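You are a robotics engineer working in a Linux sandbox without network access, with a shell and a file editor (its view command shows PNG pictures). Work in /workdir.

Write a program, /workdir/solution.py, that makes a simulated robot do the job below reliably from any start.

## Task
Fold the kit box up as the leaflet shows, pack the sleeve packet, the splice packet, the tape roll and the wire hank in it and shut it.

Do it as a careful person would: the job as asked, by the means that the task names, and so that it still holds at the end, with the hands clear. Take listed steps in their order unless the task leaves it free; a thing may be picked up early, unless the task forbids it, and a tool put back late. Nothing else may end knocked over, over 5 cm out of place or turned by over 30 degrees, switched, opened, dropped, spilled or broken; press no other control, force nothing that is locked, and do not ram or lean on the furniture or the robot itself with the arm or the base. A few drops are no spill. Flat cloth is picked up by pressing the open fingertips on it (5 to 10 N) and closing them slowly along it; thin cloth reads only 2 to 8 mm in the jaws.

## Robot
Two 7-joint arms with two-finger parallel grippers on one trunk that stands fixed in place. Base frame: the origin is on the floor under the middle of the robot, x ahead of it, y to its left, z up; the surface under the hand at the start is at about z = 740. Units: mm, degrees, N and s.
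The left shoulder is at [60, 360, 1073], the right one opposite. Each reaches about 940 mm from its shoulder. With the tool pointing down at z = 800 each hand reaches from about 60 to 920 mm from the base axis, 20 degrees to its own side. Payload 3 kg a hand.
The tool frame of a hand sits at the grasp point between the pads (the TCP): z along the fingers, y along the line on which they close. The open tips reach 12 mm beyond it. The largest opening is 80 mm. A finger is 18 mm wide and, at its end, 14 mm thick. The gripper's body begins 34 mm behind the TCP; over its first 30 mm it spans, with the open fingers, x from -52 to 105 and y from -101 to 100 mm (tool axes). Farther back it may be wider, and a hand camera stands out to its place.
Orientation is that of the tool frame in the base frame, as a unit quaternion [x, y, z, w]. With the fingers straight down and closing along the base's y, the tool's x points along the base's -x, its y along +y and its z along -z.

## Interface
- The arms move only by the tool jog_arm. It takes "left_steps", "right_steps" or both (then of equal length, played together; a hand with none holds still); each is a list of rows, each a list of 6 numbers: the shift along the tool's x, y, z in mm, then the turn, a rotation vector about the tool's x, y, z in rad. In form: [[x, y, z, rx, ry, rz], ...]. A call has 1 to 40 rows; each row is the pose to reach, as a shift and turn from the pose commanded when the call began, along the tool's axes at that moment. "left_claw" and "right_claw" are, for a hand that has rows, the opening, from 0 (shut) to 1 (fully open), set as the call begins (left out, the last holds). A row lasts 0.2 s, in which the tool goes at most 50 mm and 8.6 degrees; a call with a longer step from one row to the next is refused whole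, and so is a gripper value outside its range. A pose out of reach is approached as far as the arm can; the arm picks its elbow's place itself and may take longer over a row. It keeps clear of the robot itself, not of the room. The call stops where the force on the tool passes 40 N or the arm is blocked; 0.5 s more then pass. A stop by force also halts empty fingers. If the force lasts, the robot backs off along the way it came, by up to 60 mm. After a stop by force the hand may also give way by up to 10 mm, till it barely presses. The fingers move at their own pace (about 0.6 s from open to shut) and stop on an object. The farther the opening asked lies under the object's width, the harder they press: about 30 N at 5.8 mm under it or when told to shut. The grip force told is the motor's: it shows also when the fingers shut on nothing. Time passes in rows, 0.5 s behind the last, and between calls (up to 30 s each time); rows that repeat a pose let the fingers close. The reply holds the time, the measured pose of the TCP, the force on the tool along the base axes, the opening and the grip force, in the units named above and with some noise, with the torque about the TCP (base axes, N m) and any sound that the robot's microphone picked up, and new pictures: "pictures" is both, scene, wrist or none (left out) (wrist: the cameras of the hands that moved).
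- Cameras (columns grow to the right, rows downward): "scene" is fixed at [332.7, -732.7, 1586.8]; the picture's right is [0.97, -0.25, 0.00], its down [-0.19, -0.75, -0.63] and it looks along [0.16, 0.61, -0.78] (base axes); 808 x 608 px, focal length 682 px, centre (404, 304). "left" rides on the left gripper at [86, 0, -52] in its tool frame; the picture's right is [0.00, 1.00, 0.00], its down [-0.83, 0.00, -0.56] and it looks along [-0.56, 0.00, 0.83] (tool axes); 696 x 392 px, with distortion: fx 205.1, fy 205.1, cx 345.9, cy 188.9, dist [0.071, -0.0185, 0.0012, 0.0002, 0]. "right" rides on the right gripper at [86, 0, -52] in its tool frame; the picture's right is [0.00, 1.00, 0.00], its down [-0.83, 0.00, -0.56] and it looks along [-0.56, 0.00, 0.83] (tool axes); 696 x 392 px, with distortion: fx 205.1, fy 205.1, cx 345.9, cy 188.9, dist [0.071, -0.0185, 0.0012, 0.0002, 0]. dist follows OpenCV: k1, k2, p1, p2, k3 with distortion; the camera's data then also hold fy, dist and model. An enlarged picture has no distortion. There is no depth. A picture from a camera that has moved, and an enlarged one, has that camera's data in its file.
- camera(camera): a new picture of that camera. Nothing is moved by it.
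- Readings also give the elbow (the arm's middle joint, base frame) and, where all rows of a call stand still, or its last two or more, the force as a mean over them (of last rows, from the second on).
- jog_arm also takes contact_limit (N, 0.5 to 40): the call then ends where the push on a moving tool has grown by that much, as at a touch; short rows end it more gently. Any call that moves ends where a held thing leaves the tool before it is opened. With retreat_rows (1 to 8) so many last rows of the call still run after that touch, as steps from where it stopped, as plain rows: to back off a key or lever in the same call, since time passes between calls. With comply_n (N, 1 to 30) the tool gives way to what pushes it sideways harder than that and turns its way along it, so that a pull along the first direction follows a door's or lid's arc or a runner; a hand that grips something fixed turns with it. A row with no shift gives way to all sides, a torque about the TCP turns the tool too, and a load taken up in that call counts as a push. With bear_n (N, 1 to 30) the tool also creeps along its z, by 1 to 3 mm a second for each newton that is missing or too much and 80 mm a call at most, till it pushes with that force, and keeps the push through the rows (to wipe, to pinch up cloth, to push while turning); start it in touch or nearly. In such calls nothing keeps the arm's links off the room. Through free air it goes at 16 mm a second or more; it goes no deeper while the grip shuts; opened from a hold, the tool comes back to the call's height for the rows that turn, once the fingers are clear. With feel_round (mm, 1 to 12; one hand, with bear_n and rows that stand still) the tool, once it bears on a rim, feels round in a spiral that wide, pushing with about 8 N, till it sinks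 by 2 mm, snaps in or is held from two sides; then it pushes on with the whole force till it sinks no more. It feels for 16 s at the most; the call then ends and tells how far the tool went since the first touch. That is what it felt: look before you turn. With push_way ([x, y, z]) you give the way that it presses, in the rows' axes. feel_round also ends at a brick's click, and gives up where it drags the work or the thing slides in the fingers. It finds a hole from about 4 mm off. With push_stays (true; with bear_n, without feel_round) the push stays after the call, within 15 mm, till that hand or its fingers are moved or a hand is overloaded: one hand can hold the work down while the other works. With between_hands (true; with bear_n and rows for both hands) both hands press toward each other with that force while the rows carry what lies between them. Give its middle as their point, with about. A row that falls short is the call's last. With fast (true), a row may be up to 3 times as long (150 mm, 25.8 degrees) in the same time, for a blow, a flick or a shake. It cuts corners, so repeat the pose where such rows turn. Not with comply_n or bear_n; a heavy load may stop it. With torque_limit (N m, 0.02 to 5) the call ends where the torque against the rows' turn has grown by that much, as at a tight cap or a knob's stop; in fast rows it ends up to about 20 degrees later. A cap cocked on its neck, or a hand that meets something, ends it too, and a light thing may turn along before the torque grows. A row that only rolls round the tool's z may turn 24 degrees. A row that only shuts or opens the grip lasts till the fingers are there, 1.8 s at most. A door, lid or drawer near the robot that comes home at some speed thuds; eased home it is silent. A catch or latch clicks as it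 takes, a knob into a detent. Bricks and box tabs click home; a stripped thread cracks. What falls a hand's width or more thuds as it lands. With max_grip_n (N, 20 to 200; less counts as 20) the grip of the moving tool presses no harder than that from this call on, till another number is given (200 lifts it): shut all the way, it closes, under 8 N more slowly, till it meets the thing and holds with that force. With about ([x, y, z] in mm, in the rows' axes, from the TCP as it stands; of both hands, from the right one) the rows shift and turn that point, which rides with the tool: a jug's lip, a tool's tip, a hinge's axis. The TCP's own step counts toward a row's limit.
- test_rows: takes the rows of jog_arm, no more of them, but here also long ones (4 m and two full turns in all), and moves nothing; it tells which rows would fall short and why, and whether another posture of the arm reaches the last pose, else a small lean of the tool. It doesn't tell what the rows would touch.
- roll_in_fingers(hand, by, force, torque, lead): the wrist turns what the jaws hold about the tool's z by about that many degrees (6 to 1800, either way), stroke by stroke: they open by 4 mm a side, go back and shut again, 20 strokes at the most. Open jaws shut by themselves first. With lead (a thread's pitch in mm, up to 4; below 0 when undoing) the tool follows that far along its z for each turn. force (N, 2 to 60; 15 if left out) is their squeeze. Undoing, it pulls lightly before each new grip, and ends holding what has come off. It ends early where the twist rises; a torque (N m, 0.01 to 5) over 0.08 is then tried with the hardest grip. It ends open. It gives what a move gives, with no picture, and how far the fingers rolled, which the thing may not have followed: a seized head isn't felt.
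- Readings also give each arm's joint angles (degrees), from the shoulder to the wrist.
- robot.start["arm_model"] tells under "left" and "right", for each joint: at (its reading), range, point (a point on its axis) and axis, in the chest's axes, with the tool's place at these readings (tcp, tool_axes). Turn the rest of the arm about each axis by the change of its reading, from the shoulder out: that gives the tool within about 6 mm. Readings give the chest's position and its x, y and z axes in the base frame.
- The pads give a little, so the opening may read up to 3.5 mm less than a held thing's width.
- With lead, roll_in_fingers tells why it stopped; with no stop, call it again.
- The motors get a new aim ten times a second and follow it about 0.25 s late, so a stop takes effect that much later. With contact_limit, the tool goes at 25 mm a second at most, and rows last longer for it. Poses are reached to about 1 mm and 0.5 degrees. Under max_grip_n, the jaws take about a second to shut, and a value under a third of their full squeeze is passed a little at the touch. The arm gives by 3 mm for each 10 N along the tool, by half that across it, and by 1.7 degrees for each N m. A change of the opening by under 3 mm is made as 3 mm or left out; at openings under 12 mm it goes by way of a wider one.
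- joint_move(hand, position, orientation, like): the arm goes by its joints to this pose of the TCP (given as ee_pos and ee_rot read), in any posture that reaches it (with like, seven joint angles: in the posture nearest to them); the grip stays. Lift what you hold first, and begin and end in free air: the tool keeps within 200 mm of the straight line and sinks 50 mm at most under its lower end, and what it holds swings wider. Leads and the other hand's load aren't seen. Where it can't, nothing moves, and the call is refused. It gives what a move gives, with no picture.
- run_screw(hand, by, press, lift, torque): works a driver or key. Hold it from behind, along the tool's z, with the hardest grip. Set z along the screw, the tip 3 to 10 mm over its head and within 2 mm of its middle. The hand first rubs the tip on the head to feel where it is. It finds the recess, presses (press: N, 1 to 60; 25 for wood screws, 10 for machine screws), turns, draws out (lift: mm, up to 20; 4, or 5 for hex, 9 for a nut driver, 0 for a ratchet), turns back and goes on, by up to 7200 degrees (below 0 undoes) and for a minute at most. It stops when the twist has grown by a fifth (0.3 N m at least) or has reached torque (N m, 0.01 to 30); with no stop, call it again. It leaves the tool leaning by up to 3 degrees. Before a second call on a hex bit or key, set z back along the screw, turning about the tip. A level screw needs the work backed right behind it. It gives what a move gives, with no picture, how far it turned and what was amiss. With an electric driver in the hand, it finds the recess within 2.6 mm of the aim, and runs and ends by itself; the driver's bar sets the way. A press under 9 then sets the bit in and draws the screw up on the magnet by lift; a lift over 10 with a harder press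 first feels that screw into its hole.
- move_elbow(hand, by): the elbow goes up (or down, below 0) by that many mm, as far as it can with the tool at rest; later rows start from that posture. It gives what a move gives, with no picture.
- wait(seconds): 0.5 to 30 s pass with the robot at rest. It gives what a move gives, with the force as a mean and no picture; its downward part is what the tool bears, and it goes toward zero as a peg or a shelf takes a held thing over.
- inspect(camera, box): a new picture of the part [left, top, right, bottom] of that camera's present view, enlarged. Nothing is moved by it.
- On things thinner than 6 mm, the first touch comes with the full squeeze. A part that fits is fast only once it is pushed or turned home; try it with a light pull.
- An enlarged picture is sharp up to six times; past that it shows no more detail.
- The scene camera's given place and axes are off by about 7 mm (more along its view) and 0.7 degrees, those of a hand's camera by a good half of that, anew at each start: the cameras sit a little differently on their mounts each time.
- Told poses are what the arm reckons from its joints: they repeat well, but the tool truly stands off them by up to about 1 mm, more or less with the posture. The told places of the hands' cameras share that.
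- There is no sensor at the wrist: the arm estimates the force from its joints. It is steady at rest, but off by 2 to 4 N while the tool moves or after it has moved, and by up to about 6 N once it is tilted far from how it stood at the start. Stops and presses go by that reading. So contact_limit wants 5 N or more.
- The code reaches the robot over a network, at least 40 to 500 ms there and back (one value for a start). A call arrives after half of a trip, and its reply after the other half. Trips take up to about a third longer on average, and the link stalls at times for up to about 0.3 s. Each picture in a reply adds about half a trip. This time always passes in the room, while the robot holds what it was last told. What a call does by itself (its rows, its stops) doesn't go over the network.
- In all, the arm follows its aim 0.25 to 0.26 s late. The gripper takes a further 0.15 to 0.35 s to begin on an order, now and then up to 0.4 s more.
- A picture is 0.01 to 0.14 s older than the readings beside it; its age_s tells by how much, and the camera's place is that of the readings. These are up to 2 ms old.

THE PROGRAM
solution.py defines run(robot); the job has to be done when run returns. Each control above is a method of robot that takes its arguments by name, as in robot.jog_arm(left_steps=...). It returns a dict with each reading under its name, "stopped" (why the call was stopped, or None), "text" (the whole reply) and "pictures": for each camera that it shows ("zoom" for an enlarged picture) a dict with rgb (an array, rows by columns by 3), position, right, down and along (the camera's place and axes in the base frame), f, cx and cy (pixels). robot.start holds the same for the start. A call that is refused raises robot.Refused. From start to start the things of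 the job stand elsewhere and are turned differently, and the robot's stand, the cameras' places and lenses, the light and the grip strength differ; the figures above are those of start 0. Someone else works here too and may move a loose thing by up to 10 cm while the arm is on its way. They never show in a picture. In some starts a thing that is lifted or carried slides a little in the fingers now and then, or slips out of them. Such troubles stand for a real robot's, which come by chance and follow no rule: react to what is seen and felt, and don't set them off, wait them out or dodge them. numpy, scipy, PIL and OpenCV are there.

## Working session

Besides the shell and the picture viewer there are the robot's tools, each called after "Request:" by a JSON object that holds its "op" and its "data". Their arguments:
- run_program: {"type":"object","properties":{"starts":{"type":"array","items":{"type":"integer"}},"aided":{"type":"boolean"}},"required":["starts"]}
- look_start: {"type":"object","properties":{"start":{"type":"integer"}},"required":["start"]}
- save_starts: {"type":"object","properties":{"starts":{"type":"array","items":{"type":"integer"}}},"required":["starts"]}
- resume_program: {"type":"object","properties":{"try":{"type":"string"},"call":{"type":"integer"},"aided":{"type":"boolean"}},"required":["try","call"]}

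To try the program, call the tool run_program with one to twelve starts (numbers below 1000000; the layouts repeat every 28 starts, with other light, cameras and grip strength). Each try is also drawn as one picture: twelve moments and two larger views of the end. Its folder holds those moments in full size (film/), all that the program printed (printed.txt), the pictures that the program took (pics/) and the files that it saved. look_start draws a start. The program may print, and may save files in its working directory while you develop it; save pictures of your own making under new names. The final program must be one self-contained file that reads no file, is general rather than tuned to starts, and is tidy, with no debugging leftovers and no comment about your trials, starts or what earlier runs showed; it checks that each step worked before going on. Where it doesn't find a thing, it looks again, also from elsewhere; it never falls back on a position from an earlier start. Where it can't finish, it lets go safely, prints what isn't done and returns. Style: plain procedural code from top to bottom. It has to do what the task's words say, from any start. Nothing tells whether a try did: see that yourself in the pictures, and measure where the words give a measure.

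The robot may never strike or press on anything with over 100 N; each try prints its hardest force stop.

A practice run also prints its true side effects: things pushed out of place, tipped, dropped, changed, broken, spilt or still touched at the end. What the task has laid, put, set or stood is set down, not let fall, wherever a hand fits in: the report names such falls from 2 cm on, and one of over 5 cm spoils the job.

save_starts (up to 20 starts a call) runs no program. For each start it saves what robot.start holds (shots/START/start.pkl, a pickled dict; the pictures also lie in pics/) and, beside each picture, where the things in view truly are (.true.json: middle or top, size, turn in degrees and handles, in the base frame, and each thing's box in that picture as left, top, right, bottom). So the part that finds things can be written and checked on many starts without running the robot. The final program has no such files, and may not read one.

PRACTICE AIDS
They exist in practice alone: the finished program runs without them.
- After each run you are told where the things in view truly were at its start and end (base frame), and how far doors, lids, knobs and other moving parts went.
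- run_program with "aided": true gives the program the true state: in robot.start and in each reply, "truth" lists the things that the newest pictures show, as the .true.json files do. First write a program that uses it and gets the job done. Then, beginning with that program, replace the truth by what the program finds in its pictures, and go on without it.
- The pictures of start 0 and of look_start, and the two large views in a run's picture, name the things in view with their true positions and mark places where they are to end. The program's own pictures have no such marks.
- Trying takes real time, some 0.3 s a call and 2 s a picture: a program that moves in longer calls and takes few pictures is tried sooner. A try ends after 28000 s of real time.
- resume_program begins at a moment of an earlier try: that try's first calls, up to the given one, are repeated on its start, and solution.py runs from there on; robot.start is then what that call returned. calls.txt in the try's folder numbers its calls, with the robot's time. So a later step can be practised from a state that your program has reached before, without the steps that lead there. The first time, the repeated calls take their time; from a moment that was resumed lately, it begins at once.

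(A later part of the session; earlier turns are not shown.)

```bash
cd /workdir && cat src/30_tray.py
```

```text
# ---------------------------------------------------------------- the side walls

def pad(hand, s):
    """The lower edge of the pad on side s of a wide open hand that closes along X."""
    return 0, 40 * s * END[hand], 12


def carry_edge(hand, offset, way, newtons, poses):
    """Push against the card's edge just so hard that friction takes it up through the poses.

    Gives how far the finger has sunk past the last one."""
    way = np.array(way, float)
    point, turn = poses[0]
    move({hand: [at(point - 7 * way + [0, 0, z], turn, offset) for z in (50, 6, 6)]}, mm=20)
    sync(hand)
    zero = force(hand)
    move({hand: [at(point - 5 * way, turn, offset)]}, mm=1.5)
    push = 3.0
    for index, (point, turn) in enumerate(poses):
        for _ in range(4):
            move({hand: [at(point + push * way, turn, offset)]}, mm=2 if index < 2 else 6, deg=3)
            missing = newtons + (force(hand) - zero) @ way
            push += np.clip(0.7 * missing, -2, 4)
            if missing < (3.5 if index else 1.5):
                break
        else:
            raise RuntimeError('the edge slipped off the finger')
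    return (where(hand, offset) - point) @ way


def lever(s, again):
    """Start a side's crease: one hand pins that side while the other lifts the opposite edge."""
    lifter, pinner, apart, start, top = (BACK, FRONT, 48, 0, 30) if s == NEAR else (FRONT, BACK, 95, 2.5, 32)
    turn, offset, y = rot('y', -2.4 * s) @ across(lifter), pad(lifter, -s), 15 + END[lifter] * apart / 2
    move({lifter: [at((-s * 152, y, 50), turn, offset)], pinner: [at((s * 126, 30 - y, 50), across(pinner, 18))]}, jaws={lifter: 80, pinner: 0})
    press(pinner, s * 126, 30 - y, across(pinner, 18), 22)

    def edge(degrees, radius, drop=0):
        c, n = cos_sin(degrees)
        return np.array([s * (91.5 - radius * c), y, 0.2 + 236 * n - drop])

    carry_edge(lifter, offset, (s, 0, 0), 7 + again,
               [(edge(start + degrees, 236.5 - degrees ** 2 / 220, 236 * cos_sin(start)[1]), turn) for degrees in (0, 1.5, 5, 10, 16, 23, top)])
    down = [edge(degrees, 229) for degrees in (24, 17, 10)] + [(-s * 158, y, 38), (-s * 158, y, 90)]
    move({lifter: [at(point, turn, offset) for point in down]}, mm=10)
    ease_off(pinner)


def wall_point(s, y, degrees, lean, push=0):
    """Where a pad that leans outward must have its lower edge to hold a side wall at this angle."""
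    (c, n), (lean_c, lean_n) = cos_sin(degrees), cos_sin(lean)
    if degrees < 90 - lean:
        x, z = 53.5 * c + 1.5 * n, 1.5 + 53.5 * n - 1.5 * c
        below = min(4 + max(0, degrees - 35) / 4, 12, (z - FINGER * lean_n) / lean_c)
        x, z = x - lean_n * below - push, z - lean_c * below
    else:
        x, z = 41.5 * c + (1.5 - push) * n, 1.5 + 41.5 * n - (1.5 - push) * c
    return np.array([s * (91.5 + x), y, z])


def wall_path(s, y, lean, angles, push=0):
    return [at(wall_point(s, y, degrees, lean, push), rot('y', lean * s) @ across(FRONT), pad(FRONT, s)) for degrees in angles]


def lift_side(s, again):
    """Stand a side wall up by its edge while the other hand holds the floor down."""
    turn, offset, y = rot('y', 7 * s) @ across(FRONT), pad(FRONT, s), -42
    move({FRONT: [at((s * 152, y - 30, 70), turn, offset)], BACK: [at((-14 * s, 45, 70), across(BACK, 14))]})
    hold_down(BACK, -14 * s, 45, 22)
    sunk = carry_edge(FRONT, offset, (-s, 0, 0), 10 + again,
                      [(wall_point(s, y, degrees, 7) - [0, 0, 0.7 * (again > 0)], turn) for degrees in (6, 11, 17, 24, 32, 42)])
    move({FRONT: wall_path(s, y, 7, (52, 62, 72, 82, 90), sunk + 2)}, mm=6)
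    move({FRONT: wall_path(s, y, 7, (80, 65, 50, 40)) + wall_path(s, y, 7, [40], -12) + [at((s * 148, y, 75), turn, offset)]}, mm=12)
    ease_off(BACK)


def bend_side(s, again):
    """Bend a side wall far past upright and hold it there, so that it springs back to about upright."""
    turn, offset, y = rot('y', 15 * s) @ across(FRONT), pad(FRONT, s), 55
    hold_down(BACK, 0, 175, 22)
    move({FRONT: [at((s * 145, y, 85), turn, offset)] + wall_path(s, y, 15, [40], -10)}, mm=25)
    move({FRONT: wall_path(s, y, 15, (45, 58, 72, 85, 98, 110, 120, 130, 142 - 2.5 * s + 4 * again), 2)}, mm=6)
    wait(10)
    move({FRONT: wall_path(s, y, 15, (125, 110, 95, 80, 65, 55))}, mm=10)
    move({FRONT: wall_path(s, y, 15, [55], -8) + [at((s * 130, y, 80), turn, offset)]}, mm=15)
    ease_off(BACK)


def raise_sides():
    spread_elbows()
    for action, least, order in ((lever, 5, (NEAR, FAR)), (lift_side, 32, (NEAR, FAR)), (bend_side, 82, (FAR, NEAR))):
        for s in order:
            fold_until(('side', s), least, action)


# ---------------------------------------------------------------- the ears

def twist_ear(s, e, again):
    """Pinch an ear and turn it far past square about its crease."""
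    hand, holder = (FRONT, BACK) if e == END[FRONT] else (BACK, FRONT)
    start, top = np.clip(fold(('ear', s, e)), 0, 90), 150 - 2 * s + 3 * again
    flip = 180 if (hand, s) == (BACK, NEAR) else 0

    def pose(degrees, z=34):
        c, n = cos_sin(degrees)
        return at((s * (92.5 - 45 * n), e * (93.2 + 45 * c), z), rot('z', s * e * (degrees - 90) + flip) @ DOWN)

    hold_down(holder, 0, -e * 175, 18)
    move({hand: [pose(max(start, 20), 110), pose(start, 80)]}, jaws={hand: 50})
    move({hand: [pose(start)]}, mm=12)
    pinch(hand, 0.8, 6, 20)
    move({hand: [pose(degrees) for degrees in np.linspace(start, top, 11)]}, deg=8)
    wait(6)
    move({hand: [pose(degrees) for degrees in (135, 120, 105, 90)]})
    move({hand: still(hand, 4) + [pose(90, 80)]}, mm=15, jaws={hand: 30})
    ease_off(holder)


def turn_ears_in():
    for e in END.values():
        for s in (FAR, NEAR):
            fold_until(('ear', s, e), 81, twist_ear)


# ---------------------------------------------------------------- the front wall

def leading(opening):
    """The lower edge of the pad on the lid's side, of a hand that closes along Y."""
    return 0, opening / 2, 12


def trailing(opening):
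    return 0, -opening / 2, 12


KNUCKLE = leading(50 + 2 * FINGER)


def strip_point(degrees, radius):
    """A point under the strip of front wall and inner wall, were it to stay straight."""
    c, n = cos_sin(degrees)
    return np.array([0, -96.6 - radius * c - 1.5 * n, 0.2 + radius * n - min(degrees / 20, 1) * 1.5 * c])


def strip_path(*steps):
    return [at(strip_point(degrees, radius), along(-lean), KNUCKLE) for degrees, radius, lean in steps]


def lift_front():
    """Bend the strip up by its edge, so far that a finger fits under it afterwards."""
    move({FRONT: [at((0, -216, 70), DOWN, KNUCKLE)]}, jaws={FRONT: 50})
    sunk = carry_edge(FRONT, KNUCKLE, (0, 1, 0), 5.5, [(strip_point(degrees, radius), along(-lean)) for degrees, radius, lean
                                                       in ((0, 112, 0), (3, 112, 3), (9, 112, 11), (17, 111, 21))])
    move({FRONT: strip_path((28, 108.5 - sunk, 33), (40, 108 - sunk, 35), (50, 107 - sunk, 28), (60, 106 - sunk, 20))}, mm=6)
    move({FRONT: strip_path((45, 110, 30), (30, 112, 25), (17, 116, 15), (8, 116, 8))}, mm=10)


def press_wall_top(y, turn, offset, newtons):
    """With the front wall between the open jaws, press on its top with the palm."""
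    for z in (6, 3, 1, -0.5, -2, -3.5):
        if force(FRONT)[2] < newtons:
            move({FRONT: [at((0, y, z), turn, offset)] * 2}, mm=1.5)


def roll_front():
    """Stand the front wall up and lay the inner wall over the ears, ending with the wall between the jaws."""
    shift, turn = panel_frames()['inner wall']
    edge_height = (shift + turn @ [0, -208.5, 0])[2] - TABLE
    if fold('wall top') + fold('inner wall') > 50:
        behind = [(-150, 90, 45), (-145, 38, 45), (-122, 42, 42), (-110, 47, 35), (-100, 50, 25)]
        move({FRONT: [at((0, -150, 130), along(-30), trailing(50))]}, jaws={FRONT: 50})
        move({FRONT: [at((0, y, z), along(-lean), trailing(50)) for y, z, lean in behind]}, mm=8)
    else:
        if edge_height < 24:
            lift_front()
        else:
            move({FRONT: [at((0, -235, 110), DOWN, KNUCKLE)] + strip_path((8, 135, 8))}, mm=25, jaws={FRONT: 50})
        move({FRONT: strip_path((8, 113, 8), (14, 106, 15), (25, 100, 26), (38, 98, 33), (50, 98, 35), (60, 98, 35),
                                (70, 98, 30), (80, 98, 25), (90, 97, 20))}, mm=8)
        move({FRONT: [at(rot('x', -degrees) @ [0, -1.5, radius] + [0, -96.6, 54.5], along(-lean), KNUCKLE)
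                      for degrees, radius, lean in ((22, 45, 15), (45, 46, 10), (60, 48, 10), (75, 52, 10))]}, mm=6)
    move({FRONT: [at((0, -99, 53), along(-10), trailing(50))]}, mm=3)
    for z, lean, opening in ((50, 8, 46), (46, 4, 43), (40, 0, 43), (28, 0, 37), (18, 0, 33)):
        move({FRONT: [at((0, -97.5 - 0.06 * z, z), along(-lean), trailing(opening))] * 2}, mm=4, jaws={FRONT: opening})
        if force(FRONT)[2] > 27:
            raise RuntimeError('the inner wall is caught on the ears')
    # Unless the wall's top is creased flat, it would spring up and draw the tabs out again.
    press_wall_top(-100, along(6), trailing(33), 28)
    wait(6)
    move({FRONT: [at((0, -99, 17), DOWN, trailing(33))]}, mm=4)
    for opening in (26, 19):
        move({FRONT: [at((0, -98.5, 16), DOWN, trailing(opening))] * 2}, mm=4, jaws={FRONT: opening})


def snap_tabs():
    """Squeeze and draw the inner wall against the front wall, then press on their top until the tabs click home."""
    def pull(*steps):
        return {FRONT: [at((0, y, z), along(3), leading(24)) for y, z in steps]}

    for _ in range(4):
        width = reading(FRONT, 'gripper_width')
        move({FRONT: [at((0, width - 98.1, 16), along(8), leading(width + 10))] * 3}, mm=4, jaws={FRONT: width + 10}, max_grip_n=200)
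        move({FRONT: [at((0, width - 98.1, 16), along(8), leading(width + 5))] * 4}, mm=4, jaws={FRONT: 0})
        check_hold(FRONT, 5, 40)
        if reading(FRONT, 'gripper_width') < 14:
            break
    for y in (-101, -103, -105):
        move(pull((y, 17), (y, 17), (y, 17)), mm=3, jaws={FRONT: 24})
        move(pull((y, 7), (y + 11, 7)), mm=2)
        press_wall_top(y + 11, along(3), leading(24), 22)
        move(pull((y + 11, 17)), mm=6)
        if state['clicks'] > 1:
            break
    move({FRONT: [at((0, -93, z), along(3)) for z in (17, 17, 17, 75)]}, mm=10, jaws={FRONT: 60})


def grip_tray():
    """Pinch the double front wall."""
    move({FRONT: [at((0, -93.3, z), DOWN) for z in (90, 70)]}, mm=25, jaws={FRONT: 40})
    move({FRONT: [at((0, -93.3, 34), DOWN)]}, mm=9)
    pinch(FRONT, 6, 11.5)


def fold_front():
    state['clicks'] = 0
    hold_down(BACK, 0, 175, 21)
    roll_front()
    snap_tabs()
    ease_off(BACK)


def lock_front():
    for _ in range(5):
        attempt(fold_front)
        look({'front wall': range(90, -1, -15), 'wall top': (82, 55, 25, 10, 0), 'inner wall': (98, 40, 15, 0)},
             {('side', NEAR): [87], ('side', FAR): [87]})
        if state['clicks'] and fold('front wall') > 80 and attempt(grip_tray):
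            expect({'front wall': 90, 'wall top': 82, 'inner wall': 98})
            for s in (NEAR, FAR):
                expect({('side', s): 89.5, ('ear', s, END[FRONT]): 90})
            return
    raise RuntimeError('the front wall does not stay locked')
```

```bash
cd /workdir && cat src/40_lid.py src/50_pack.py src/60_shut.py src/90_run.py
```

```text
# ---------------------------------------------------------------- the back wall, the wings and the flap

def lid_point(back, lid, radius, out=0):
    """A point that far from the lid's crease and that far outside its middle plane."""
    return np.array([0, 96.6, 1.5]) + rot('x', back) @ [0, 53, 0] + rot('x', back + lid) @ [0, radius, -out]


def flap_point(back, lid, flap, radius, out=0):
    return lid_point(back, lid, 183.1) + rot('x', back + lid + flap) @ [0, radius, -out]


def lid_slope():
    return fold('back wall') + fold('lid')


def tipped(point, turn, degrees):
    """A pose on the tray when that is tipped up about its front edge."""
    edge = np.array([0, -98.1, 0])
    return at(edge + rot('x', degrees) @ (point - edge), rot('x', degrees) @ turn)


def front_grip(tip=0):
    return tipped(np.array([0, -93.3, 34]), DOWN, tip)


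def flap_grip(back, flap, radius=20, lid=0, tip=0):
    return tipped(flap_point(back, lid, flap, radius), along(90 - back - lid - flap), tip)


def move_tray(place):
    """Carry the tray by its front wall, a little off the table."""
    start, path = state['model']['place'], []
    lift(FRONT, by=TABLE + 46.5 - aim(FRONT)[0][2], mm=1.5)
    for share in np.linspace(0.25, 1, 4):
        expect({'place': start + share * (place - start)})
        path.append(raised(front_grip(), 0.5))
    move({FRONT: path}, mm=6, deg=2.5)
    lift(FRONT, by=-4.5, mm=1.5)


def release_tray():
    """Let go of the front wall and press its tabs home again, since the pinch draws them up a little."""
    move({FRONT: still(FRONT, 4) + [at((0, -93, 16), DOWN)]}, mm=6, jaws={FRONT: 30})
    press_wall_top(-93, DOWN, TIP, 20)
    wait(3)
    move({FRONT: [at((0, -93, z), DOWN) for z in (10, 20, 100)]}, mm=15)


def raise_back():
    """Tip the tray so that the flap can be pinched in the air, and stand the back wall up by it."""
    move({BACK: [at((0, 380, 270), along(20)), flap_grip(-5, 0, 100, tip=30)]}, jaws={BACK: 76})
    move({FRONT: [front_grip(tip) for tip in (0, 10, 20, 30)]}, deg=2.5)
    move({BACK: [flap_grip(-5, 0, tip=30)]}, mm=20)
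    move({BACK: still(BACK, 1)}, jaws={BACK: 0}, max_grip_n=200)
    if reading(BACK, 'gripper_width') < 1:
        move({BACK: [flap_grip(-5, 0, 100, tip=30)]})
        move({FRONT: [front_grip(tip) for tip in (20, 10, 0)]}, deg=2.5)
        raise RuntimeError('the flap was missed')
    shares = np.arange(1, 9) / 8
    move({BACK: [flap_grip(95 * share - 5, 0, 20 + share, tip=30 - 30 * share) for share in shares],
          FRONT: [raised(front_grip(30 - 30 * share), -4 * share) for share in shares]}, mm=15)
    wait(5)
    move({BACK: [flap_grip(back, 0, 21) for back in range(80, 35, -10)]}, mm=15)
    move({BACK: still(BACK, 4) + [flap_grip(40, 0, 85)]}, mm=20, jaws={BACK: 70})


def look_at_lid():
    wings = {('wing', s): [fold(('wing', s))] for s in (NEAR, FAR)}
    look({'back wall': range(0, 61, 5), 'lid': [0], 'flap': [0], **wings}, spots={BACK: (280, 270)})


def twist_wing(s):
    """Pinch a wing of the raised lid and turn it in past square."""
    back, lid = fold('back wall'), fold('lid')
    frame = rot('x', back + lid - 90)

    def pose(degrees):
        turn = frame @ rot('z', -s * degrees)
        return at(lid_point(back, lid, 148) + [s * 87, 0, 0] + turn @ [28 if s == FAR else -36, 0, 0],
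                  turn @ rot('y', 35 if s == FAR else -10) @ DOWN)

    clear = at(lid_point(back, lid, 267) + [s * 110, 0, 0], frame @ DOWN)
    move({BACK: [clear, backed_off(pose(0), 55)]}, jaws={BACK: 70})
    move({BACK: [pose(0)]}, mm=20)
    pinch(BACK, 0.8, 6)
    move({BACK: [pose(degrees) for degrees in np.linspace(0, 102, 8)]})
    wait(3)
    move({BACK: [pose(degrees) for degrees in (85, 70, 58)]})
    move({BACK: still(BACK, 4) + [backed_off(pose(58), 55), clear]}, mm=20, jaws={BACK: 30})
    expect({('wing', s): 57})


def fold_flap():
    """Pinch the flap and lay the lid down by it, so that the flap turns in past square."""
    back, lid = fold('back wall'), fold('lid')
    move({BACK: [flap_grip(back, 0, 100, lid)]}, jaws={BACK: 70})
    move({BACK: [flap_grip(back, 0, 20, lid)]}, mm=20)
    pinch(BACK, 0.8, 6)
    move({BACK: [flap_grip(back + share * (1 - back), 100 * share, 20, lid - share * lid) for share in np.linspace(0, 1, 8)]}, mm=12)
    release_tray()
    hold_lid_down()
    move({BACK: [flap_grip(1, flap) for flap in (85, 70, 58)]})
    move({BACK: still(BACK, 4) + [flap_grip(1, 58, 80)]}, mm=15, jaws={BACK: 30})
    leave_lid()


def hold_lid_down():
    move({FRONT: [at((0, y, z), across(FRONT, 12)) for y, z in ((60, 130), (168, 100))]}, jaws={FRONT: 80})
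    hold_down(FRONT, 0, 168, 24, lean=12)


def leave_lid():
    move({FRONT: [at((0, y, z), across(FRONT, 12)) for y, z in ((168, 10), (160, 30))]}, mm=8)
    move({FRONT: [at((0, 120, 110), across(FRONT, 12))]})


def crease_wings_and_flap():
    if reading(FRONT, 'gripper_width') > 14:
        grip_tray()
    square = work_place()
    square[0] = min(max(square[0], 480), square[0] + 45)
    move_tray(square)
    if lid_slope() < 18:
        raise_back()
    look_at_lid()
    for s in (FAR, NEAR):
        if fold(('wing', s)) < 35:
            # The wrist rolls less far one way, so the tray is turned to meet it.
            turned = s == NEAR
            if turned:
                move_tray(square + [30, 0, -20 * state['mirror']])
            twist_wing(s)
            if turned:
                move_tray(square)
            look_at_lid()
    fold_flap()


def bend_wing(s, again):
    """Bend a wing far past upright and hold it there."""
    def pose(degrees, lean):
        c, n = cos_sin(degrees)
        return at((s * (87 + 36 * c + 1.5 * n), 285, 1.5 + 36 * n - 1.5 * c), rot('y', lean * s) @ across(BACK), pad(BACK, s))

    turn = rot('y', 10 * s) @ across(BACK)
    move({BACK: [at((s * 130, 300, 85), turn, pad(BACK, s))]})
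    hold_lid_down()
    move({BACK: [at((s * 130, 285, z), turn, pad(BACK, s)) for z in (75, 26)]}, mm=25)
    move({BACK: [pose(*step) for step in ((50, 10), (65, 10), (80, 10), (95, 12), (110, 15), (125, 18), (140, 18), (156 + 3 * again, 18))]}, mm=5)
    wait(5 + 3 * again)
    move({BACK: [pose(*step) for step in ((135, 18), (110, 15), (85, 10), (65, 10))] + [at((s * 110, 285, 75), turn, pad(BACK, s))]}, mm=10)
    move({BACK: [at((0, 330, 150), across(BACK))]})
    leave_lid()


LID_ANGLES = {'back wall': range(0, 91, 10), 'lid': range(0, 101, 10)}


def shape_lid():
    creases = [('wing', FAR), ('wing', NEAR), 'flap']
    for _ in range(4):
        attempt(crease_wings_and_flap)
        look({'front wall': (90, 52)}, LID_ANGLES, *({name: range(0, 91, 10)} for name in creases), spots=HIGH)
        if fold('front wall') < 70:
            lock_front()
        elif min(map(fold, creases)) > 35 and lid_slope() < 18:
            break
    else:
        raise RuntimeError('the wings and the flap do not stay folded')
    expect({'front wall': 90})
    spread_elbows()
    for s in (FAR, NEAR):
        fold_until(('wing', s), 86, bend_wing)


# ---------------------------------------------------------------- packing

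def in_tray(name):
    if name not in state['things']:
        return False
    x, y, _ = state['things'][name]
    return bool(abs(local(np.array([x, y, TABLE]), state['model']['place'])).max() < 85)


def pack_thing(name):
    side, square = pick(name)
    if square:
        pose = at((*THINGS[name]['spot'], 12.5), DOWN)
        travel(side, raised(pose, 62), 80, mm=30)
        set_down(side, name, pose)
        release(side)
        state['things'][name] = np.r_[pose[0][:2], state['model']['place'][2]]
    else:
        put_aside(side, name, state['model']['place'])
    stand_by(side)


def pack():
    for _ in range(12):
        todo = [name for name in THINGS if not in_tray(name)]
        if not todo:
            return
        for side in SIDES:
            stand_by(side)
        if not attempt(pack_thing, todo[0]):
            state['things'].pop(todo[0], None)
            for side in SIDES:
                stand_by(side)
        views = look()
        for name in THINGS:
            find_thing(views, name)
    raise RuntimeError('the ' + ' and the '.join(todo) + ' could not be packed')


# ---------------------------------------------------------------- shutting the lid

def hold_tray():
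    hold_down(FRONT, 0, -86, 14, lean=40, jaws=50, top=56)


def leave_tray():
    move({FRONT: [at((0, -90, 72), across(FRONT, 40))]}, mm=10)
    move({FRONT: [at((0, -250, 85), across(FRONT, 28))]})
    sync(FRONT)


def prop_lid():
    """Raise the flat lid by its flap, so that the back wall's crease holds it off the table again."""
    move({BACK: [at((0, 380, 130), DOWN), flap_grip(2, 58, 75)]}, jaws={BACK: 40})
    hold_tray()
    move({BACK: [flap_grip(1, 58, 24)]}, mm=15)
    pinch(BACK, 0.8, 6)
    move({BACK: [flap_grip(back, 58 - back / 6.5, 24 + back / 60) for back in range(12, 85, 12)]}, mm=15)
    wait(5)
    move({BACK: [flap_grip(back, 70 - back / 3.5, 25) for back in range(77, 30, -11)]}, mm=15)
    move({BACK: still(BACK, 4) + [flap_grip(33, 60, 90)]}, mm=15, jaws={BACK: 50})
    leave_tray()


def crease_lid():
    """Push the lid over with one finger behind its end, so that its crease takes a fold and it stays up."""
    def pose(back, lid, off=0, radius=160):
        slope = back + lid
        return at(lid_point(back, lid, radius, 1.5 + off), along(max(105 - slope, min(40, 175 - slope))), leading(70))

    back, lid = fold('back wall'), fold('lid')
    start = pose(back, lid, 8)
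    move({BACK: [at((0, 420, 280), along(30)), backed_off(start, 80)]}, jaws={BACK: 70})
    hold_tray()
    move({BACK: [start]}, mm=15)
    move({BACK: [pose(degrees, lid) for degrees in np.linspace(back, 90, 7)] + [pose(91, max(lid, degrees)) for degrees in (10, 20, 30, 38)]}, mm=12, deg=5)
    leave_tray()
    move({BACK: [pose(90, degrees) for degrees in (48, 58, 68, 78)]}, mm=10)
    wait(5)
    move({BACK: [pose(*step) for step in ((88, 68), (82, 60), (74, 54), (65, 49), (56, 44), (48, 40), (40, 36))]}, mm=12)
    move({BACK: [pose(36, 32, 15), backed_off(pose(36, 32, 15), 70)]}, mm=15)


def tuck():
    """Hold back wall and lid in the open jaws of one hand, push the flap in with the other and press the lid home."""
    def fork(back, lid, lean):
        if lean < 180 - back - lid:
            return at(lid_point(back, lid, 85.5, 1.5), along(lean), trailing(80 + 2 * FINGER))
        return at(lid_point(back, lid, 71, 1.5), along(lean), trailing(80))

    def nudge(point):
        return at(point, across(FRONT, 28), (-9, 0, 12))

    if lid_slope() < 110:
        # The pinch centres the tray exactly where it is taken to be.
        grip_tray()
        release_tray()
    move({BACK: [at((0, 320, 280), along(40)), at((0, 230, 118), along(50), trailing(80 + 2 * FINGER))]}, jaws={BACK: 80})
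    hold_tray()
    move({BACK: [fork(*step) for step in ((40, 37, 50), (55, 38, 50), (70, 39, 50), (82, 40, 48), (90, 42, 46))]}, mm=10)
    leave_tray()
    move({BACK: [fork(*step) for step in ((90, 52, 40), (90, 63, 34), (90, 74, 27))]}, mm=5, deg=3)
    move({FRONT: [nudge(flap_point(90, 74, 45, 34, 1.5))]}, mm=15)
    move({FRONT: [nudge(flap_point(90, 74, flap, 34, 1.5)) for flap in (70, 88, 103)]}, mm=3)
    move({BACK: [fork(90, 78, 24)], FRONT: [nudge(flap_point(90, 78, 101, 32, 1.5))]}, mm=2)
    move({FRONT: [nudge((0, -100, 66)), nudge((0, -200, 100))]}, mm=10)
    move({BACK: [fork(90, 84, 18), fork(90, 92, 12)]}, mm=2, deg=2)
    wait(3)
    move({BACK: [at(where(BACK) + [0, by, by], along(12)) for by in (8, 60)]}, mm=10)


def press_lid():
    hold_down(FRONT, 0, -60, 10, jaws=50, top=55)
    ease_off(FRONT)


def shut_lid():
    spread_elbows()
    for _ in range(10):
        slope = lid_slope()
        attempt(prop_lid if slope < 18 else crease_lid if slope < 68 else tuck if slope < 165 else press_lid)
        look(LID_ANGLES, {'flap': range(90, 19, -10)}, spots=HIGH)
        if lid_slope() > 155:
            look({'back wall': [88], 'lid': range(92, 60, -2)}, {'flap': range(90, 19, -10)})
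            if lid_slope() > 176 and fold('flap') > 70:
                return
    raise RuntimeError('the lid does not stay shut')


def run(robot):
    state.update(robot=robot, reply=robot.start, aim={}, mirror=1, things={}, load=None, clicks=0,
                 model={'place': np.zeros(3), 'left': np.zeros(7), 'right': np.zeros(7)})
    expect(dict.fromkeys(PANELS, 0))
    sync(*SIDES)
    steps = [(lay_out, 'laying the blank out'), (raise_sides, 'raising the side walls'), (turn_ears_in, 'turning the ears in'),
             (lock_front, 'locking the front wall'), (shape_lid, 'folding the back wall, the wings and the flap'),
             (pack, 'packing the things'), (shut_lid, 'shutting the lid')]
    for index, (step, _) in enumerate(steps):
        try:
            step()
        except (RuntimeError, robot.Refused) as trouble:
            print(f"Stopped, as {trouble}. Not done: {', '.join(what for _, what in steps[index:])}.")
            let_go()
            return
    print('The kit box is folded, packed and shut.')
```

```bash
cd /workdir && cat tools/build.py tools/vv.py tools/light.py tools/sm.py; ls tools dev; ls runs | tail -20; nproc
```

```text
"""build.py final | build.py dev [TO] | build.py resume RUN CKPT [TO] [code]"""
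import sys,glob,base64,zlib,os
src=''.join(open(f).read() for f in sorted(glob.glob('/workdir/src/*.py'))); a=sys.argv[1:]
if a[0]!='final':
    fr,to,st,call,code='lay_out','shut_lid','',0,''
    if a[0]=='resume':
        d=glob.glob('/workdir/runs/%s*'%a[1])[0]; f=sorted(glob.glob(d+('/c%04d_*.pkl'%int(a[2]) if a[2].isdigit() else '/c[0-9]*_%s.pkl'%a[2])))[-1 if a[2].isdigit() else 0]; call=int(os.path.basename(f)[1:5]); fr=os.path.basename(f)[6:-4]
        st=base64.b64encode(zlib.compress(open(f,'rb').read())).decode(); print('resume',os.path.basename(d),call); a=a[2:]
        if len(a)>2: code=a[2]
    elif len(a)>2: code=a[2]
    if len(a)>1: to=a[1]
    src+='\n_FROM,_TO,_STATE,_CALL,_CODE=%r\n'%((fr,to,st,call,code),)+open('/workdir/dev/hook.py').read()
open('/workdir/solution.py','w').write(src); compile(src,'s','exec')
"""helpers: load the src program and saved views"""
import glob,pickle,numpy as np,cv2,os,sys
G={}
exec(''.join(open(f).read() for f in sorted(glob.glob('/workdir/src/*.py'))),G)
def rundir(run): return sorted(glob.glob('/workdir/runs/%s*'%run))[0]
def load(run,call,setstate=True):
    d=pickle.load(open(rundir(run)+'/v%04d.pkl'%call,'rb')); p=d['picture']; p['rgb']=cv2.imdecode(p['rgb'],1)[...,::-1].copy()
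    if setstate: G['state'].update(d['state'])
    d['view']=G['view_of'](d['side'],p); d['T']={t['name']:t for t in d['truth'] or []}
    d['und']=cv2.undistort(p['rgb'],d['view']['lens'],np.array(p['dist'],float))
    return d
def calls(run): return [int(os.path.basename(f)[1:5]) for f in sorted(glob.glob(rundir(run)+'/v*.pkl'))]
def classes(v):
    o=np.zeros(v['warm'].shape+(3,),np.uint8)
    for k,c in dict(table=(0,110,0),card=(160,110,60),white=(255,255,255),red=(255,0,0),yellow=(255,255,0),blue=(0,0,255)).items(): o[v[k]]=c
    return o
def overlay(d):
    im=d['und'].copy(); fr=G['panel_frames']()
    for n,p in G['PANELS'].items():
        s,t=fr[n]; px,ok=G['project'](d['view'],(np.r_[p['rim']]+[0,0,1.5])@t.T+s)
        for q in px[ok]:
            if 0<=q[0]<695 and 0<=q[1]<391: im[int(round(q[1])),int(round(q[0]))]=(255,0,255)
    return im
def sheet(ims,cols=2,name='/workdir/view/s.png',scale=1):
    ims=list(ims)
    while len(ims)%cols: ims.append(0*ims[0])
    o=np.vstack([np.hstack(ims[i:i+cols]) for i in range(0,len(ims),cols)])
    cv2.imwrite(name,cv2.resize(o,None,fx=scale,fy=scale,interpolation=cv2.INTER_AREA)[...,::-1])
if __name__=='__main__':
    ims=[]
    for a in sys.argv[2:]:
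        r,c=a.split('/'); d=load(r,int(c))
        ims+={'c':lambda:[d['und'],classes(d['view'])],'o':lambda:[overlay(d)],'p':lambda:[d['und']]}[sys.argv[1]]()
    sheet(ims)
def relook(run,cs,*scans,pre=None):
    D=[load(run,c) for c in cs]; it=iter([d['view'] for d in D]*3)
    G.update(move=lambda *a,**k:0,sync=lambda *a:0,snapshot=lambda h:next(it))
    if pre: G['expect'](pre)
    try: V=G['look'](*scans,spots=dict(list(G['LOW'].items())[:len(cs)])); c,t=G['overlap'](V)
    except RuntimeError as e: print(e); return D
    print(run,cs,G['state']['model']['place'].round(1),{n:round(G['fold'](n),1) for s in scans for n in s},'%.1f%%'%(100*t/c),'left',len(list(it)))
    return D
"""colour classes against the true blank in all saved starts"""
from vv import *
import json
def starts():
    for n in sorted(int(x) for x in os.listdir('/workdir/shots')):
        s=pickle.load(open('/workdir/shots/%d/start.pkl'%n,'rb')); T={}
        for c in('scene','left','right'):
            j=json.load(open('/workdir/shots/%d/pics/000_%s.true.json'%(n,c)))
            T.update({t['name']:t for t in (j if isinstance(j,list) else j['things'])})
        t=T['kit box']; yaw=G['wrap'](t['yaw']); G['state'].update(mirror=1 if abs(yaw)<90 else -1,things={},edge=200,model={'place':np.array([*t['centre'][:2],G['wrap'](yaw,180)]),'left':np.zeros(7),'right':np.zeros(7)})
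        G['expect'](dict.fromkeys(G['PANELS'],0))
        for side in('left','right'):
            p=s['pictures'][side]; v=G['view_of'](side,p); yield n,side,v,cv2.undistort(p['rgb'],v['lens'],np.array(p['dist'],float)),T
if __name__=='__main__':
    R=[]
    for n,side,v,im,T in starts():
        sh=G['shadow'](v,G['panel_frames']()); ok=np.zeros(sh.shape,bool); ok[20:235,20:-20]=1
        m=(cv2.erode(sh,np.ones((11,11)))>0)&ok; ring=G['grown'](sh,25)&~G['grown'](sh,13)&ok
        if m.sum()>500: R.append((round(v['card'][m].mean(),2),n,side[0],np.median(im[m],0).astype(int).tolist(),np.percentile(im[m],98,axis=0).astype(int).tolist(),round(v['table'][ring].mean(),2),np.median(im[ring],0).astype(int).tolist(),round(v['table'][m].mean(),3),round(v['white'][m].mean(),2),round(v['yellow'][m].mean(),2)))
    f=lambda r:str(r).replace('np.float64','').replace(',','')
    print(len(R)); print('\n'.join(map(f,sorted(R)[:8]))); print('brightest'); print('\n'.join(map(f,sorted(R,key=lambda r:-r[3][1])[:12]))); print('darkest'); print('\n'.join(map(f,sorted(R,key=lambda r:r[3][1])[:3])))
    print('table'); print('\n'.join(map(f,sorted(R,key=lambda r:r[5])[:3])))
"""sm.py RUN: one-paragraph summary of each try's log"""
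import sys,glob,re
for d in sorted(glob.glob('/workdir/runs/%s*'%sys.argv[1])):
    o=[]
    for l in open(d+'/log.txt'):
        w=l.split(); c,n=w[0],w[2]; rest=' '.join(w[3:]); m=re.search(r'd\[(\S+) (\S+) (\S+)\]',rest)
        big=m and (max(abs(float(m[1])),abs(float(m[2])))>(3 if n=='look' else 7) or abs(float(m[3]))>(1 if n=='look' else 3))
        if m and not big: rest=rest.replace(m[0],'').strip()
        if n=='FAIL': o.append('\n  !!%s %s\n  '%(c,rest.replace('RuntimeError','')[:210]))
        elif n in('STOP','SHORT','SOUND'):
            if 'changed by' not in rest: o.append('<%s %s %s>'%(c,n,rest[:60]))
        elif n=='look':
            if big or float(re.search(r'([\d.]+)%',rest)[1])>2.5: o.append('(%s look %s)'%(c,rest))
        elif n=='survey': o.append(rest)
        elif n=='calibrate': o.append('cal '+rest[:rest.index(']')+1])
        elif n in('lay_out','raise_sides','turn_ears_in','lock_front','shape_lid','pack','shut_lid'): o.append('#%s'%c+(' DONE t'+w[1] if n=='shut_lid' else ''))
        elif n in('pick','put_aside','carry_blank','pack_thing'): o.append(n[:4]+' '+''.join(x[:3] for x in w[3:] if x in('tape','splice','sleeve','wire'))+(m[0] if big else ''))
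        elif n not in('find_thing','choose_grasp','let_go'): o.append(''.join(x[0] for x in n.split('_'))+':'+re.sub(r'\b(Lw|Rw|B|L|Fl)=-?[012]\b ?','',re.sub(r'^(-?\d ?)+','',rest)).strip())
    print(d[14:],'; '.join(o))
dev:
hook.py
lib.py
st2.py
st3.py
st4.py
st6.py
st8.py

tools:
build.py
dry.py
ed.py
geo.py
go.sh
handv.py
lg.sh
light.py
mk.sh
mock.py
ov.py
rect.py
sheet.py
shots.py
sm.py
top.py
tr.sh
vt0.py
vv.py
050_start3
051_start10
052_start10
053_start12
053_start3
054_start19
055_start12
055_start3
056_start3
057_start3
058_start3
059_start12
060_start31
060_start33
060_start41
061_start33
062_start37
062_start48
062_start50
062_start61
2
```

```bash
cd /workdir && cat dev/hook.py; python tools/sm.py 062; ls runs/062_start61 runs/062_start37 | head -120
```

```text
# ================= development hooks (not part of the final program)
import pickle as _pk, traceback as _tb, time as _tm
_D=dict(calls=0,truth={},n=0,log=[],seen={},t=0,depth=0)
_NAMES={'Ls':'left side','Rs':'right side','Lf':'left front ear','Rf':'right front ear','Lb':'left back ear','Rb':'right back ear','F':'front wall','T':'wall top','I':'inner wall','B':'back wall','L':'lid','Lw':'left lid wing','Rw':'right lid wing','Fl':'lid flap'}
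def log(*a):
    with open('log.txt','a') as f: print('%3d %4.0f'%(_D['calls'],_D['t']),*a,file=f)
def truth_line():
    T=_D['truth']; o=[]
    for k,v in _NAMES.items():
        t=T.get('kit box '+v)
        if t and abs(t['now']-_D['seen'].get(k,0))>=1: _D['seen'][k]=t['now']; o.append('%s=%.0f'%(k,t['now']))
    t=T.get('kit box')
    if t and 'model' in state:
        d=np.array([*t['centre'][:2],wrap(t['yaw'],180)])-state['model']['place']
        o.append('d[%.0f %.0f %.0f]'%tuple(d)+(' tilt%.0f'%t['tilt'] if t.get('tilt',0)>1 else ''))
    return ' '.join(o)
def hand_line(*hs):
    return ' '.join('|%s %s F%s w%.1f'%(h[0],where(h).round(1).tolist(),force(h).round().astype(int).tolist(),reading(h,'gripper_width')) for h in hs).replace(', ',' ')
class _Spy:
    def __init__(s,r): s.r=r; s.start=r.start; s.Refused=r.Refused
    def __getattr__(s,name):
        def call(**k):
            _D['calls']+=1; r=getattr(s.r,name)(**k); _D['t']=r.get('time_s',_D['t'])
            for t in r.get('truth') or []: _D['truth'][t['name']]=t
            if r.get('stopped'): log('  STOP',r['stopped'].replace('the force on the tool ','')[11:62])
            for key in r:
                if 'out of reach' in key: log('  SHORT',key[:5],r[key])
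            for l in r['text'].split('\n'):
                if l.startswith('heard'): log('  SOUND',l[:80])
            if name=='camera':
                _D['n']+=1; p=dict(r['pictures'][k['camera']]); p['rgb']=cv2.imencode('.png',p['rgb'][...,::-1])[1]
                _pk.dump(dict(side=k['camera'],picture=p,truth=r.get('truth'),state={a:b for a,b in state.items() if a not in('robot','reply','bin')}),open('v%04d.pkl'%_D['calls'],'wb'))
            elif 'left_ee_pos' in r and 'model' in state:
                old=state.get('reply'); state['reply']=r
                with open('trace.txt','a') as f: print(_D['calls'],'%.0f'%_D['t'],[x.name for x in _tb.extract_stack() if x.name not in('call','move','wrapped','lift','wait')][-1],truth_trace(),hand_line(FRONT,BACK),file=f)
                with open('joints.txt','a') as f: print(_D['calls'],*[_short(np.array(r[h+k])) for h in SIDES for k in('_joint angles','_elbow')],file=f)
                state['reply']=old
            return r
        return call
def truth_trace():
    keep=_D['seen']; _D['seen']=_D.setdefault('seen2',{}); o=truth_line(); _D['seen']=keep; return o
def _short(a): return str(np.round(a).astype(int).tolist()).replace(',','') if isinstance(a,np.ndarray) else str(a) if isinstance(a,(str,int)) else '%.1f'%a if isinstance(a,float) else ''
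def _wrap(name,after=None,ckpt=False):
    f=globals().get(name)
    if not f: return
    def wrapped(*a,**k):
        if ckpt: _D['step']=name; _ckpt(name)
        try: r=f(*a,**k)
        except Exception as e:
            if not getattr(e,'told',0): log('  FAIL',name,*map(_short,a),repr(e)[:140],truth_line(),hand_line(FRONT,BACK)); e.told=1
            raise
        log(name,*map(_short,a),after(r,*a,**k) if after else '',truth_line()); return r
    globals()[name]=wrapped
def _ckpt(name):
    s={a:b for a,b in state.items() if a not in('robot','reply')}
    _pk.dump(s,open('c%04d_%s.pkl'%(_D['calls'],name),'wb'))
def _thing(r,views,name):
    t=_D['truth'].get(name); p=state['things'].get(name)
    return 'MISS' if not r else _short(p)+(' err'+_short(np.array([*(t['centre'][:2]-p[:2]),wrap(t['yaw']-p[2],180)*(name!='tape roll')])) if t else '')
def _look(r,*scans,**k): c,t=overlap(r); return ' '.join('%s:%.0f'%(n[:6] if isinstance(n,str) else n[0]+''.join('%+d'%i for i in n[1:]),fold(n)) for s in scans for n in s)+' n%d %.1f%%'%(_D.get('agree',0),100*t/c)
_fit=fit_box
def fit_box(*a,**k): _D['agree']=_fit(*a,**k); return _D['agree']
_STEPS=['lay_out','raise_sides','turn_ears_in','lock_front','shape_lid','pack','shut_lid']
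_wrap('find_thing',_thing); _wrap('look',_look); _wrap('choose_grasp',lambda r,*a:str(r and np.round(r).tolist()))
_wrap('survey',lambda r:'%s edge %s ends %s leaf %s'%(_short(state['model']['place']),state['edge'],_short(np.array(state['ends'])),_short(np.array(state['leaflet']))))
_wrap('calibrate',lambda r:'%s %s %s n%d'%(*[state['model'][k].round(1).tolist() for k in('place','left','right')],_D['agree']))
for _n in 'carry_blank pick put_aside let_go lever lift_side bend_side twist_ear lift_front roll_front snap_tabs raise_back twist_wing fold_flap bend_wing pack_thing prop_lid crease_lid tuck press_lid'.split(): _wrap(_n)
_wrap('grip_tray',lambda r:'w%.1f'%reading(FRONT,'gripper_width'))
for _n in _STEPS: _wrap(_n,ckpt=True)
_att=attempt
def attempt(*a): _ckpt(_D.get('step','lay_out')); return _att(*a)
_run=run
def run(robot):
    robot=_Spy(robot)
    for t in robot.start.get('truth') or []: _D['truth'][t['name']]=t
    todo=_STEPS[_STEPS.index(_FROM):_STEPS.index(_TO)+1]
    for n in _STEPS:
        if n not in todo: globals()[n]=lambda:None
    if not _STATE:
        if _CODE: globals()['lay_out']=lambda:exec(_CODE,globals())
        return _run(robot)
    import base64,zlib; state['clicks']=0
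    state.update(_pk.loads(zlib.decompress(base64.b64decode(_STATE))),robot=robot); _D['calls']=_CALL
    state['reply']=robot.wait(seconds=.5)
    if _CODE: return exec(_CODE,globals())
    for n in todo: globals()[n]()
062_start37 [514 -169 13] edge 355.0 ends [-670 575] leaf [795 -105 -5]; pick tap; put_ tap; pick spl; put_ spl; pick wir; put_ wir; carr ; cal [531.8, -80.3, 0.4]; #68; l:Ls=7 Rs=1; l:Ls=13 Rs=7; ls:Ls=47; ls:Rs=47; bs:Rs=82 Rf=-1; bs:Ls=85; #185; te:Rf=87; te:Lf=89; te:Rb=88; te:Lb=89; #250; lf:F=14 T=6; rf:Rs=89 Rf=90 F=89 T=90 I=72; <286 SOUND heard: click, click>; st:I=88; gt:w9.5 Ls=89 I=89; #300; rb:; tw:Rw=57; tw:Lw=57 Fl=-6; ff:Fl=59; bw:Rw=89; bw:Lw=90; #398; pick tap; pack tap; pick spl; pack spl; pick sle; pack sle; pick wir; pack wir; #471; pl:T=92 I=88 B=24; cl:B=51 L=46; 
  !!512 look ('the box does not look as it should')  |f [-0.4 -169.9 359.2] F[0 0 -1] w79.7 |b [0.5 300.4 360.7] F[0 0 -2] w79.7
  
062_start48 [677 -71 12] edge 450.0 ends [-630 615] leaf [870 -65 2] d[4 8 0]; pick wird[4 8 0]; put_ wird[4 8 0]; carr ; cal [608.8, -82.3, 0.0]; #42; l:Ls=7 Rs=1; l:Ls=14 Rs=6; ls:Ls=46; ls:Rs=45; bs:Rs=81 Rf=-1 Rb=-1; bs:Ls=84 F=-0; #164; te:Rf=87; te:Lf=90; te:Rb=87; te:Lb=89; 
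  !!236 twist_ear -1 1 1 ('the left jaws do not hold what they should')  |f [0.2 -175.3 4.9] F[-6 1 18] w79.1 |b [-67.4 130.8 33.8] F[-1 2 -1] w0.0
  ; 
  !!250 twist_ear -1 1 2 ('the left jaws do not hold what they should')  |f [0.3 -174.6 5.0] F[-7 2 21] w79.1 |b [-68.7 132.2 34.3] F[1 1 -1] w0.0
  ; 
  !!263 twist_ear -1 1 3 ('the left jaws do not hold what they should')  |f [0.0 -174.7 5.1] F[-6 2 18] w79.4 |b [-69.5 131.4 34.1] F[-1 2 -3] w0.0
  ; #269; lf:F=13 T=8; <300 STOP row 6 (right hand): the held thing left the tool; t>; rf:Ls=89 Rs=89 Rf=90 F=89 T=90 I=72; <309 SOUND heard: click, click>; st:I=89; gt:w9.7 I=90; #324; rb:; <338 SHORT left row 19 (row 19: the arm is stretched; short by 16.0 mm >; tw:Rw=56; tw:L=-3 Lw=56 Fl=-4; ff:I=89 Fl=59; bw:Rw=88; bw:Lw=90; #424; pick tap; put_ tap; pack tap; pick tap; pack tap; pick spl; pack spl; pick sle; pack sle; pick wir; pack wir; #516; pl:B=26; cl:B=50 L=45; (551 look back w:48 lid:48 flap:48 n294 2.6%); gt:w9.7; t:Rb=90 B=88 L=94 Fl=86; #583 DONE t1130
062_start50 [571 -83 -3] edge 455.0 ends [-625 630] leaf [880 5 9]; pick tap; put_ tap; pick wir; put_ wir; carr ; cal [607.6, -80.1, 0.3]; #60; l:Ls=7 Rs=1; l:Ls=13 Rs=6; ls:Ls=47; ls:Rs=45; bs:Rs=80 Rf=-1 Rb=-1; bs:Ls=84; #182; te:Rf=87; te:Lf=89; te:Rb=87; te:Lb=89; #247; lf:F=18 T=2 I=1; <276 STOP row 2 (right hand): the held thing left the tool; t>; rf:Rs=87 Rf=90 F=89 T=65 I=103; <285 SOUND heard: click, click>; st:T=86 I=94; gt:w9.6 Rs=89 I=95; #297; rb:T=84 I=96; <311 SHORT left row 19 (row 19: the arm is stretched; short by 18.0 mm >; <312 SHORT left row 3 (row 3: the arm is stretched; short by 16.0 mm an>; 
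  !!312 twist_wing 1 ('the left arm does not reach its pose')  |f [0.5 -95.0 34.0] F[2 -2 8] w9.6 |b [124.9 292.9 123.1] F[-1 -1 1] w70.0
  ; <314 SHORT left row 5 (row 5: the arm is stretched; short by 13.0 mm an>; <316 SHORT left row 5 (row 5: the arm is stretched; short by 14.0 mm an>; <317 SHORT left row 5 (row 5: the arm is stretched; short by 13.0 mm an>; gt:w9.5 I=98; <329 SHORT left row 19 (row 19: the arm is stretched; short by 19.0 mm >; <330 SHORT left row 2 (row 2: the arm is stretched; short by 8.0 mm and>; 
  !!330 twist_wing 1 ('the left arm does not reach its pose') L=-1  |f [1.0 -94.8 34.2] F[-1 1 9] w9.5 |b [125.9 302.4 120.4] F[0 -1 0] w70.0
  ; <332 SHORT left row 5 (row 5: the arm is stretched; short by 12.0 mm an>; <334 SHORT left row 5 (row 5: the arm is stretched; short by 13.0 mm an>; <335 SHORT left row 5 (row 5: the arm is stretched; short by 14.0 mm an>; gt:w9.5 I=99; <347 SHORT left row 19 (row 19: the arm is stretched; short by 18.0 mm >; <348 SHORT left row 3 (row 3: the arm is stretched; short by 8.0 mm and>; 
  !!348 twist_wing 1 ('the left arm does not reach its pose')  |f [-0.7 -94.8 33.4] F[1 1 7] w9.5 |b [120.8 289.8 111.7] F[0 -1 0] w70.0
  ; <350 SHORT left row 5 (row 5: the arm is stretched; short by 9.0 mm and>; <352 SHORT left row 5 (row 5: the arm is stretched; short by 9.0 mm and>; <353 SHORT left row 5 (row 5: the arm is stretched; short by 9.0 mm and>; gt:w9.3 I=100; <365 SHORT left row 18 (row 18: the arm is stretched; short by 3.0 mm a>; 
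  !!365 twist_wing 1 ('the left arm does not reach its pose')  |f [-0.3 -94.6 33.0] F[2 0 6] w9.5 |b [137.5 327.6 130.1] F[0 -1 1] w70.0
  ; <367 SHORT left row 5 (row 5: the arm is stretched; short by 9.0 mm and>; <369 SHORT left row 5 (row 5: the arm is stretched; short by 13.0 mm an>; <370 SHORT left row 5 (row 5: the arm is stretched; short by 13.0 mm an>; 
  !!373 shape_lid ('the wings and the flap do not stay folded')  |f [0.2 -168.6 300.4] F[0 1 -1] w79.8 |b [-1.3 300.8 299.2] F[-1 1 0] w80.0
  
062_start61 [561 -157 3] edge 405.0 ends [-730 830] leaf [780 -100 -8]; carr ; 
  !!35 survey ('the blank, the table or the leaflet was not found')  |f [-62.5 -375.9 320.8] F[2 1 2] w79.9 |b [-94.8 542.1 319.3] F[0 3 0] w79.9
  
runs/062_start37:
c0000_lay_out.pkl
c0006_lay_out.pkl
c0020_lay_out.pkl
c0034_lay_out.pkl
c0049_lay_out.pkl
c0059_lay_out.pkl
c0068_raise_sides.pkl
c0071_raise_sides.pkl
c0091_raise_sides.pkl
c0112_raise_sides.pkl
c0135_raise_sides.pkl
c0157_raise_sides.pkl
c0171_raise_sides.pkl
c0185_turn_ears_in.pkl
c0202_turn_ears_in.pkl
c0218_turn_ears_in.pkl
c0234_turn_ears_in.pkl
c0250_lock_front.pkl
c0297_lock_front.pkl
c0300_shape_lid.pkl
c0363_shape_lid.pkl
c0381_shape_lid.pkl
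c0398_pack.pkl
c0401_pack.pkl
c0419_pack.pkl
c0439_pack.pkl
c0457_pack.pkl
c0471_shut_lid.pkl
c0474_shut_lid.pkl
c0490_shut_lid.pkl
calls.txt
film
film.png
joints.txt
log.txt
pics
printed.txt
solution.py
trace.txt
v0002.pkl
v0003.pkl
v0005.pkl
v0006.pkl
v0008.pkl
v0019.pkl
v0020.pkl
v0022.pkl
v0033.pkl
v0034.pkl
v0036.pkl
v0038.pkl
v0048.pkl
v0049.pkl
v0058.pkl
v0059.pkl
v0061.pkl
v0062.pkl
v0064.pkl
v0065.pkl
v0067.pkl
v0068.pkl
v0090.pkl
v0091.pkl
v0111.pkl
v0112.pkl
v0134.pkl
v0135.pkl
v0156.pkl
v0157.pkl
v0170.pkl
v0171.pkl
v0184.pkl
v0185.pkl
v0201.pkl
v0202.pkl
v0217.pkl
v0218.pkl
v0233.pkl
v0234.pkl
v0249.pkl
v0250.pkl
v0296.pkl
v0297.pkl
v0313.pkl
v0322.pkl
v0337.pkl
v0359.pkl
v0360.pkl
v0380.pkl
v0381.pkl
v0397.pkl
v0398.pkl
v0403.pkl
v0414.pkl
v0415.pkl
v0421.pkl
v0423.pkl
v0434.pkl
v0435.pkl
v0441.pkl
v0452.pkl
v0453.pkl
v0459.pkl
v0470.pkl
v0471.pkl
v0489.pkl
v0490.pkl
v0505.pkl
v0506.pkl
v0508.pkl
v0509.pkl
v0511.pkl
v0512.pkl

runs/062_start61:
c0000_lay_out.pkl
c0006_lay_out.pkl
calls.txt
film
```

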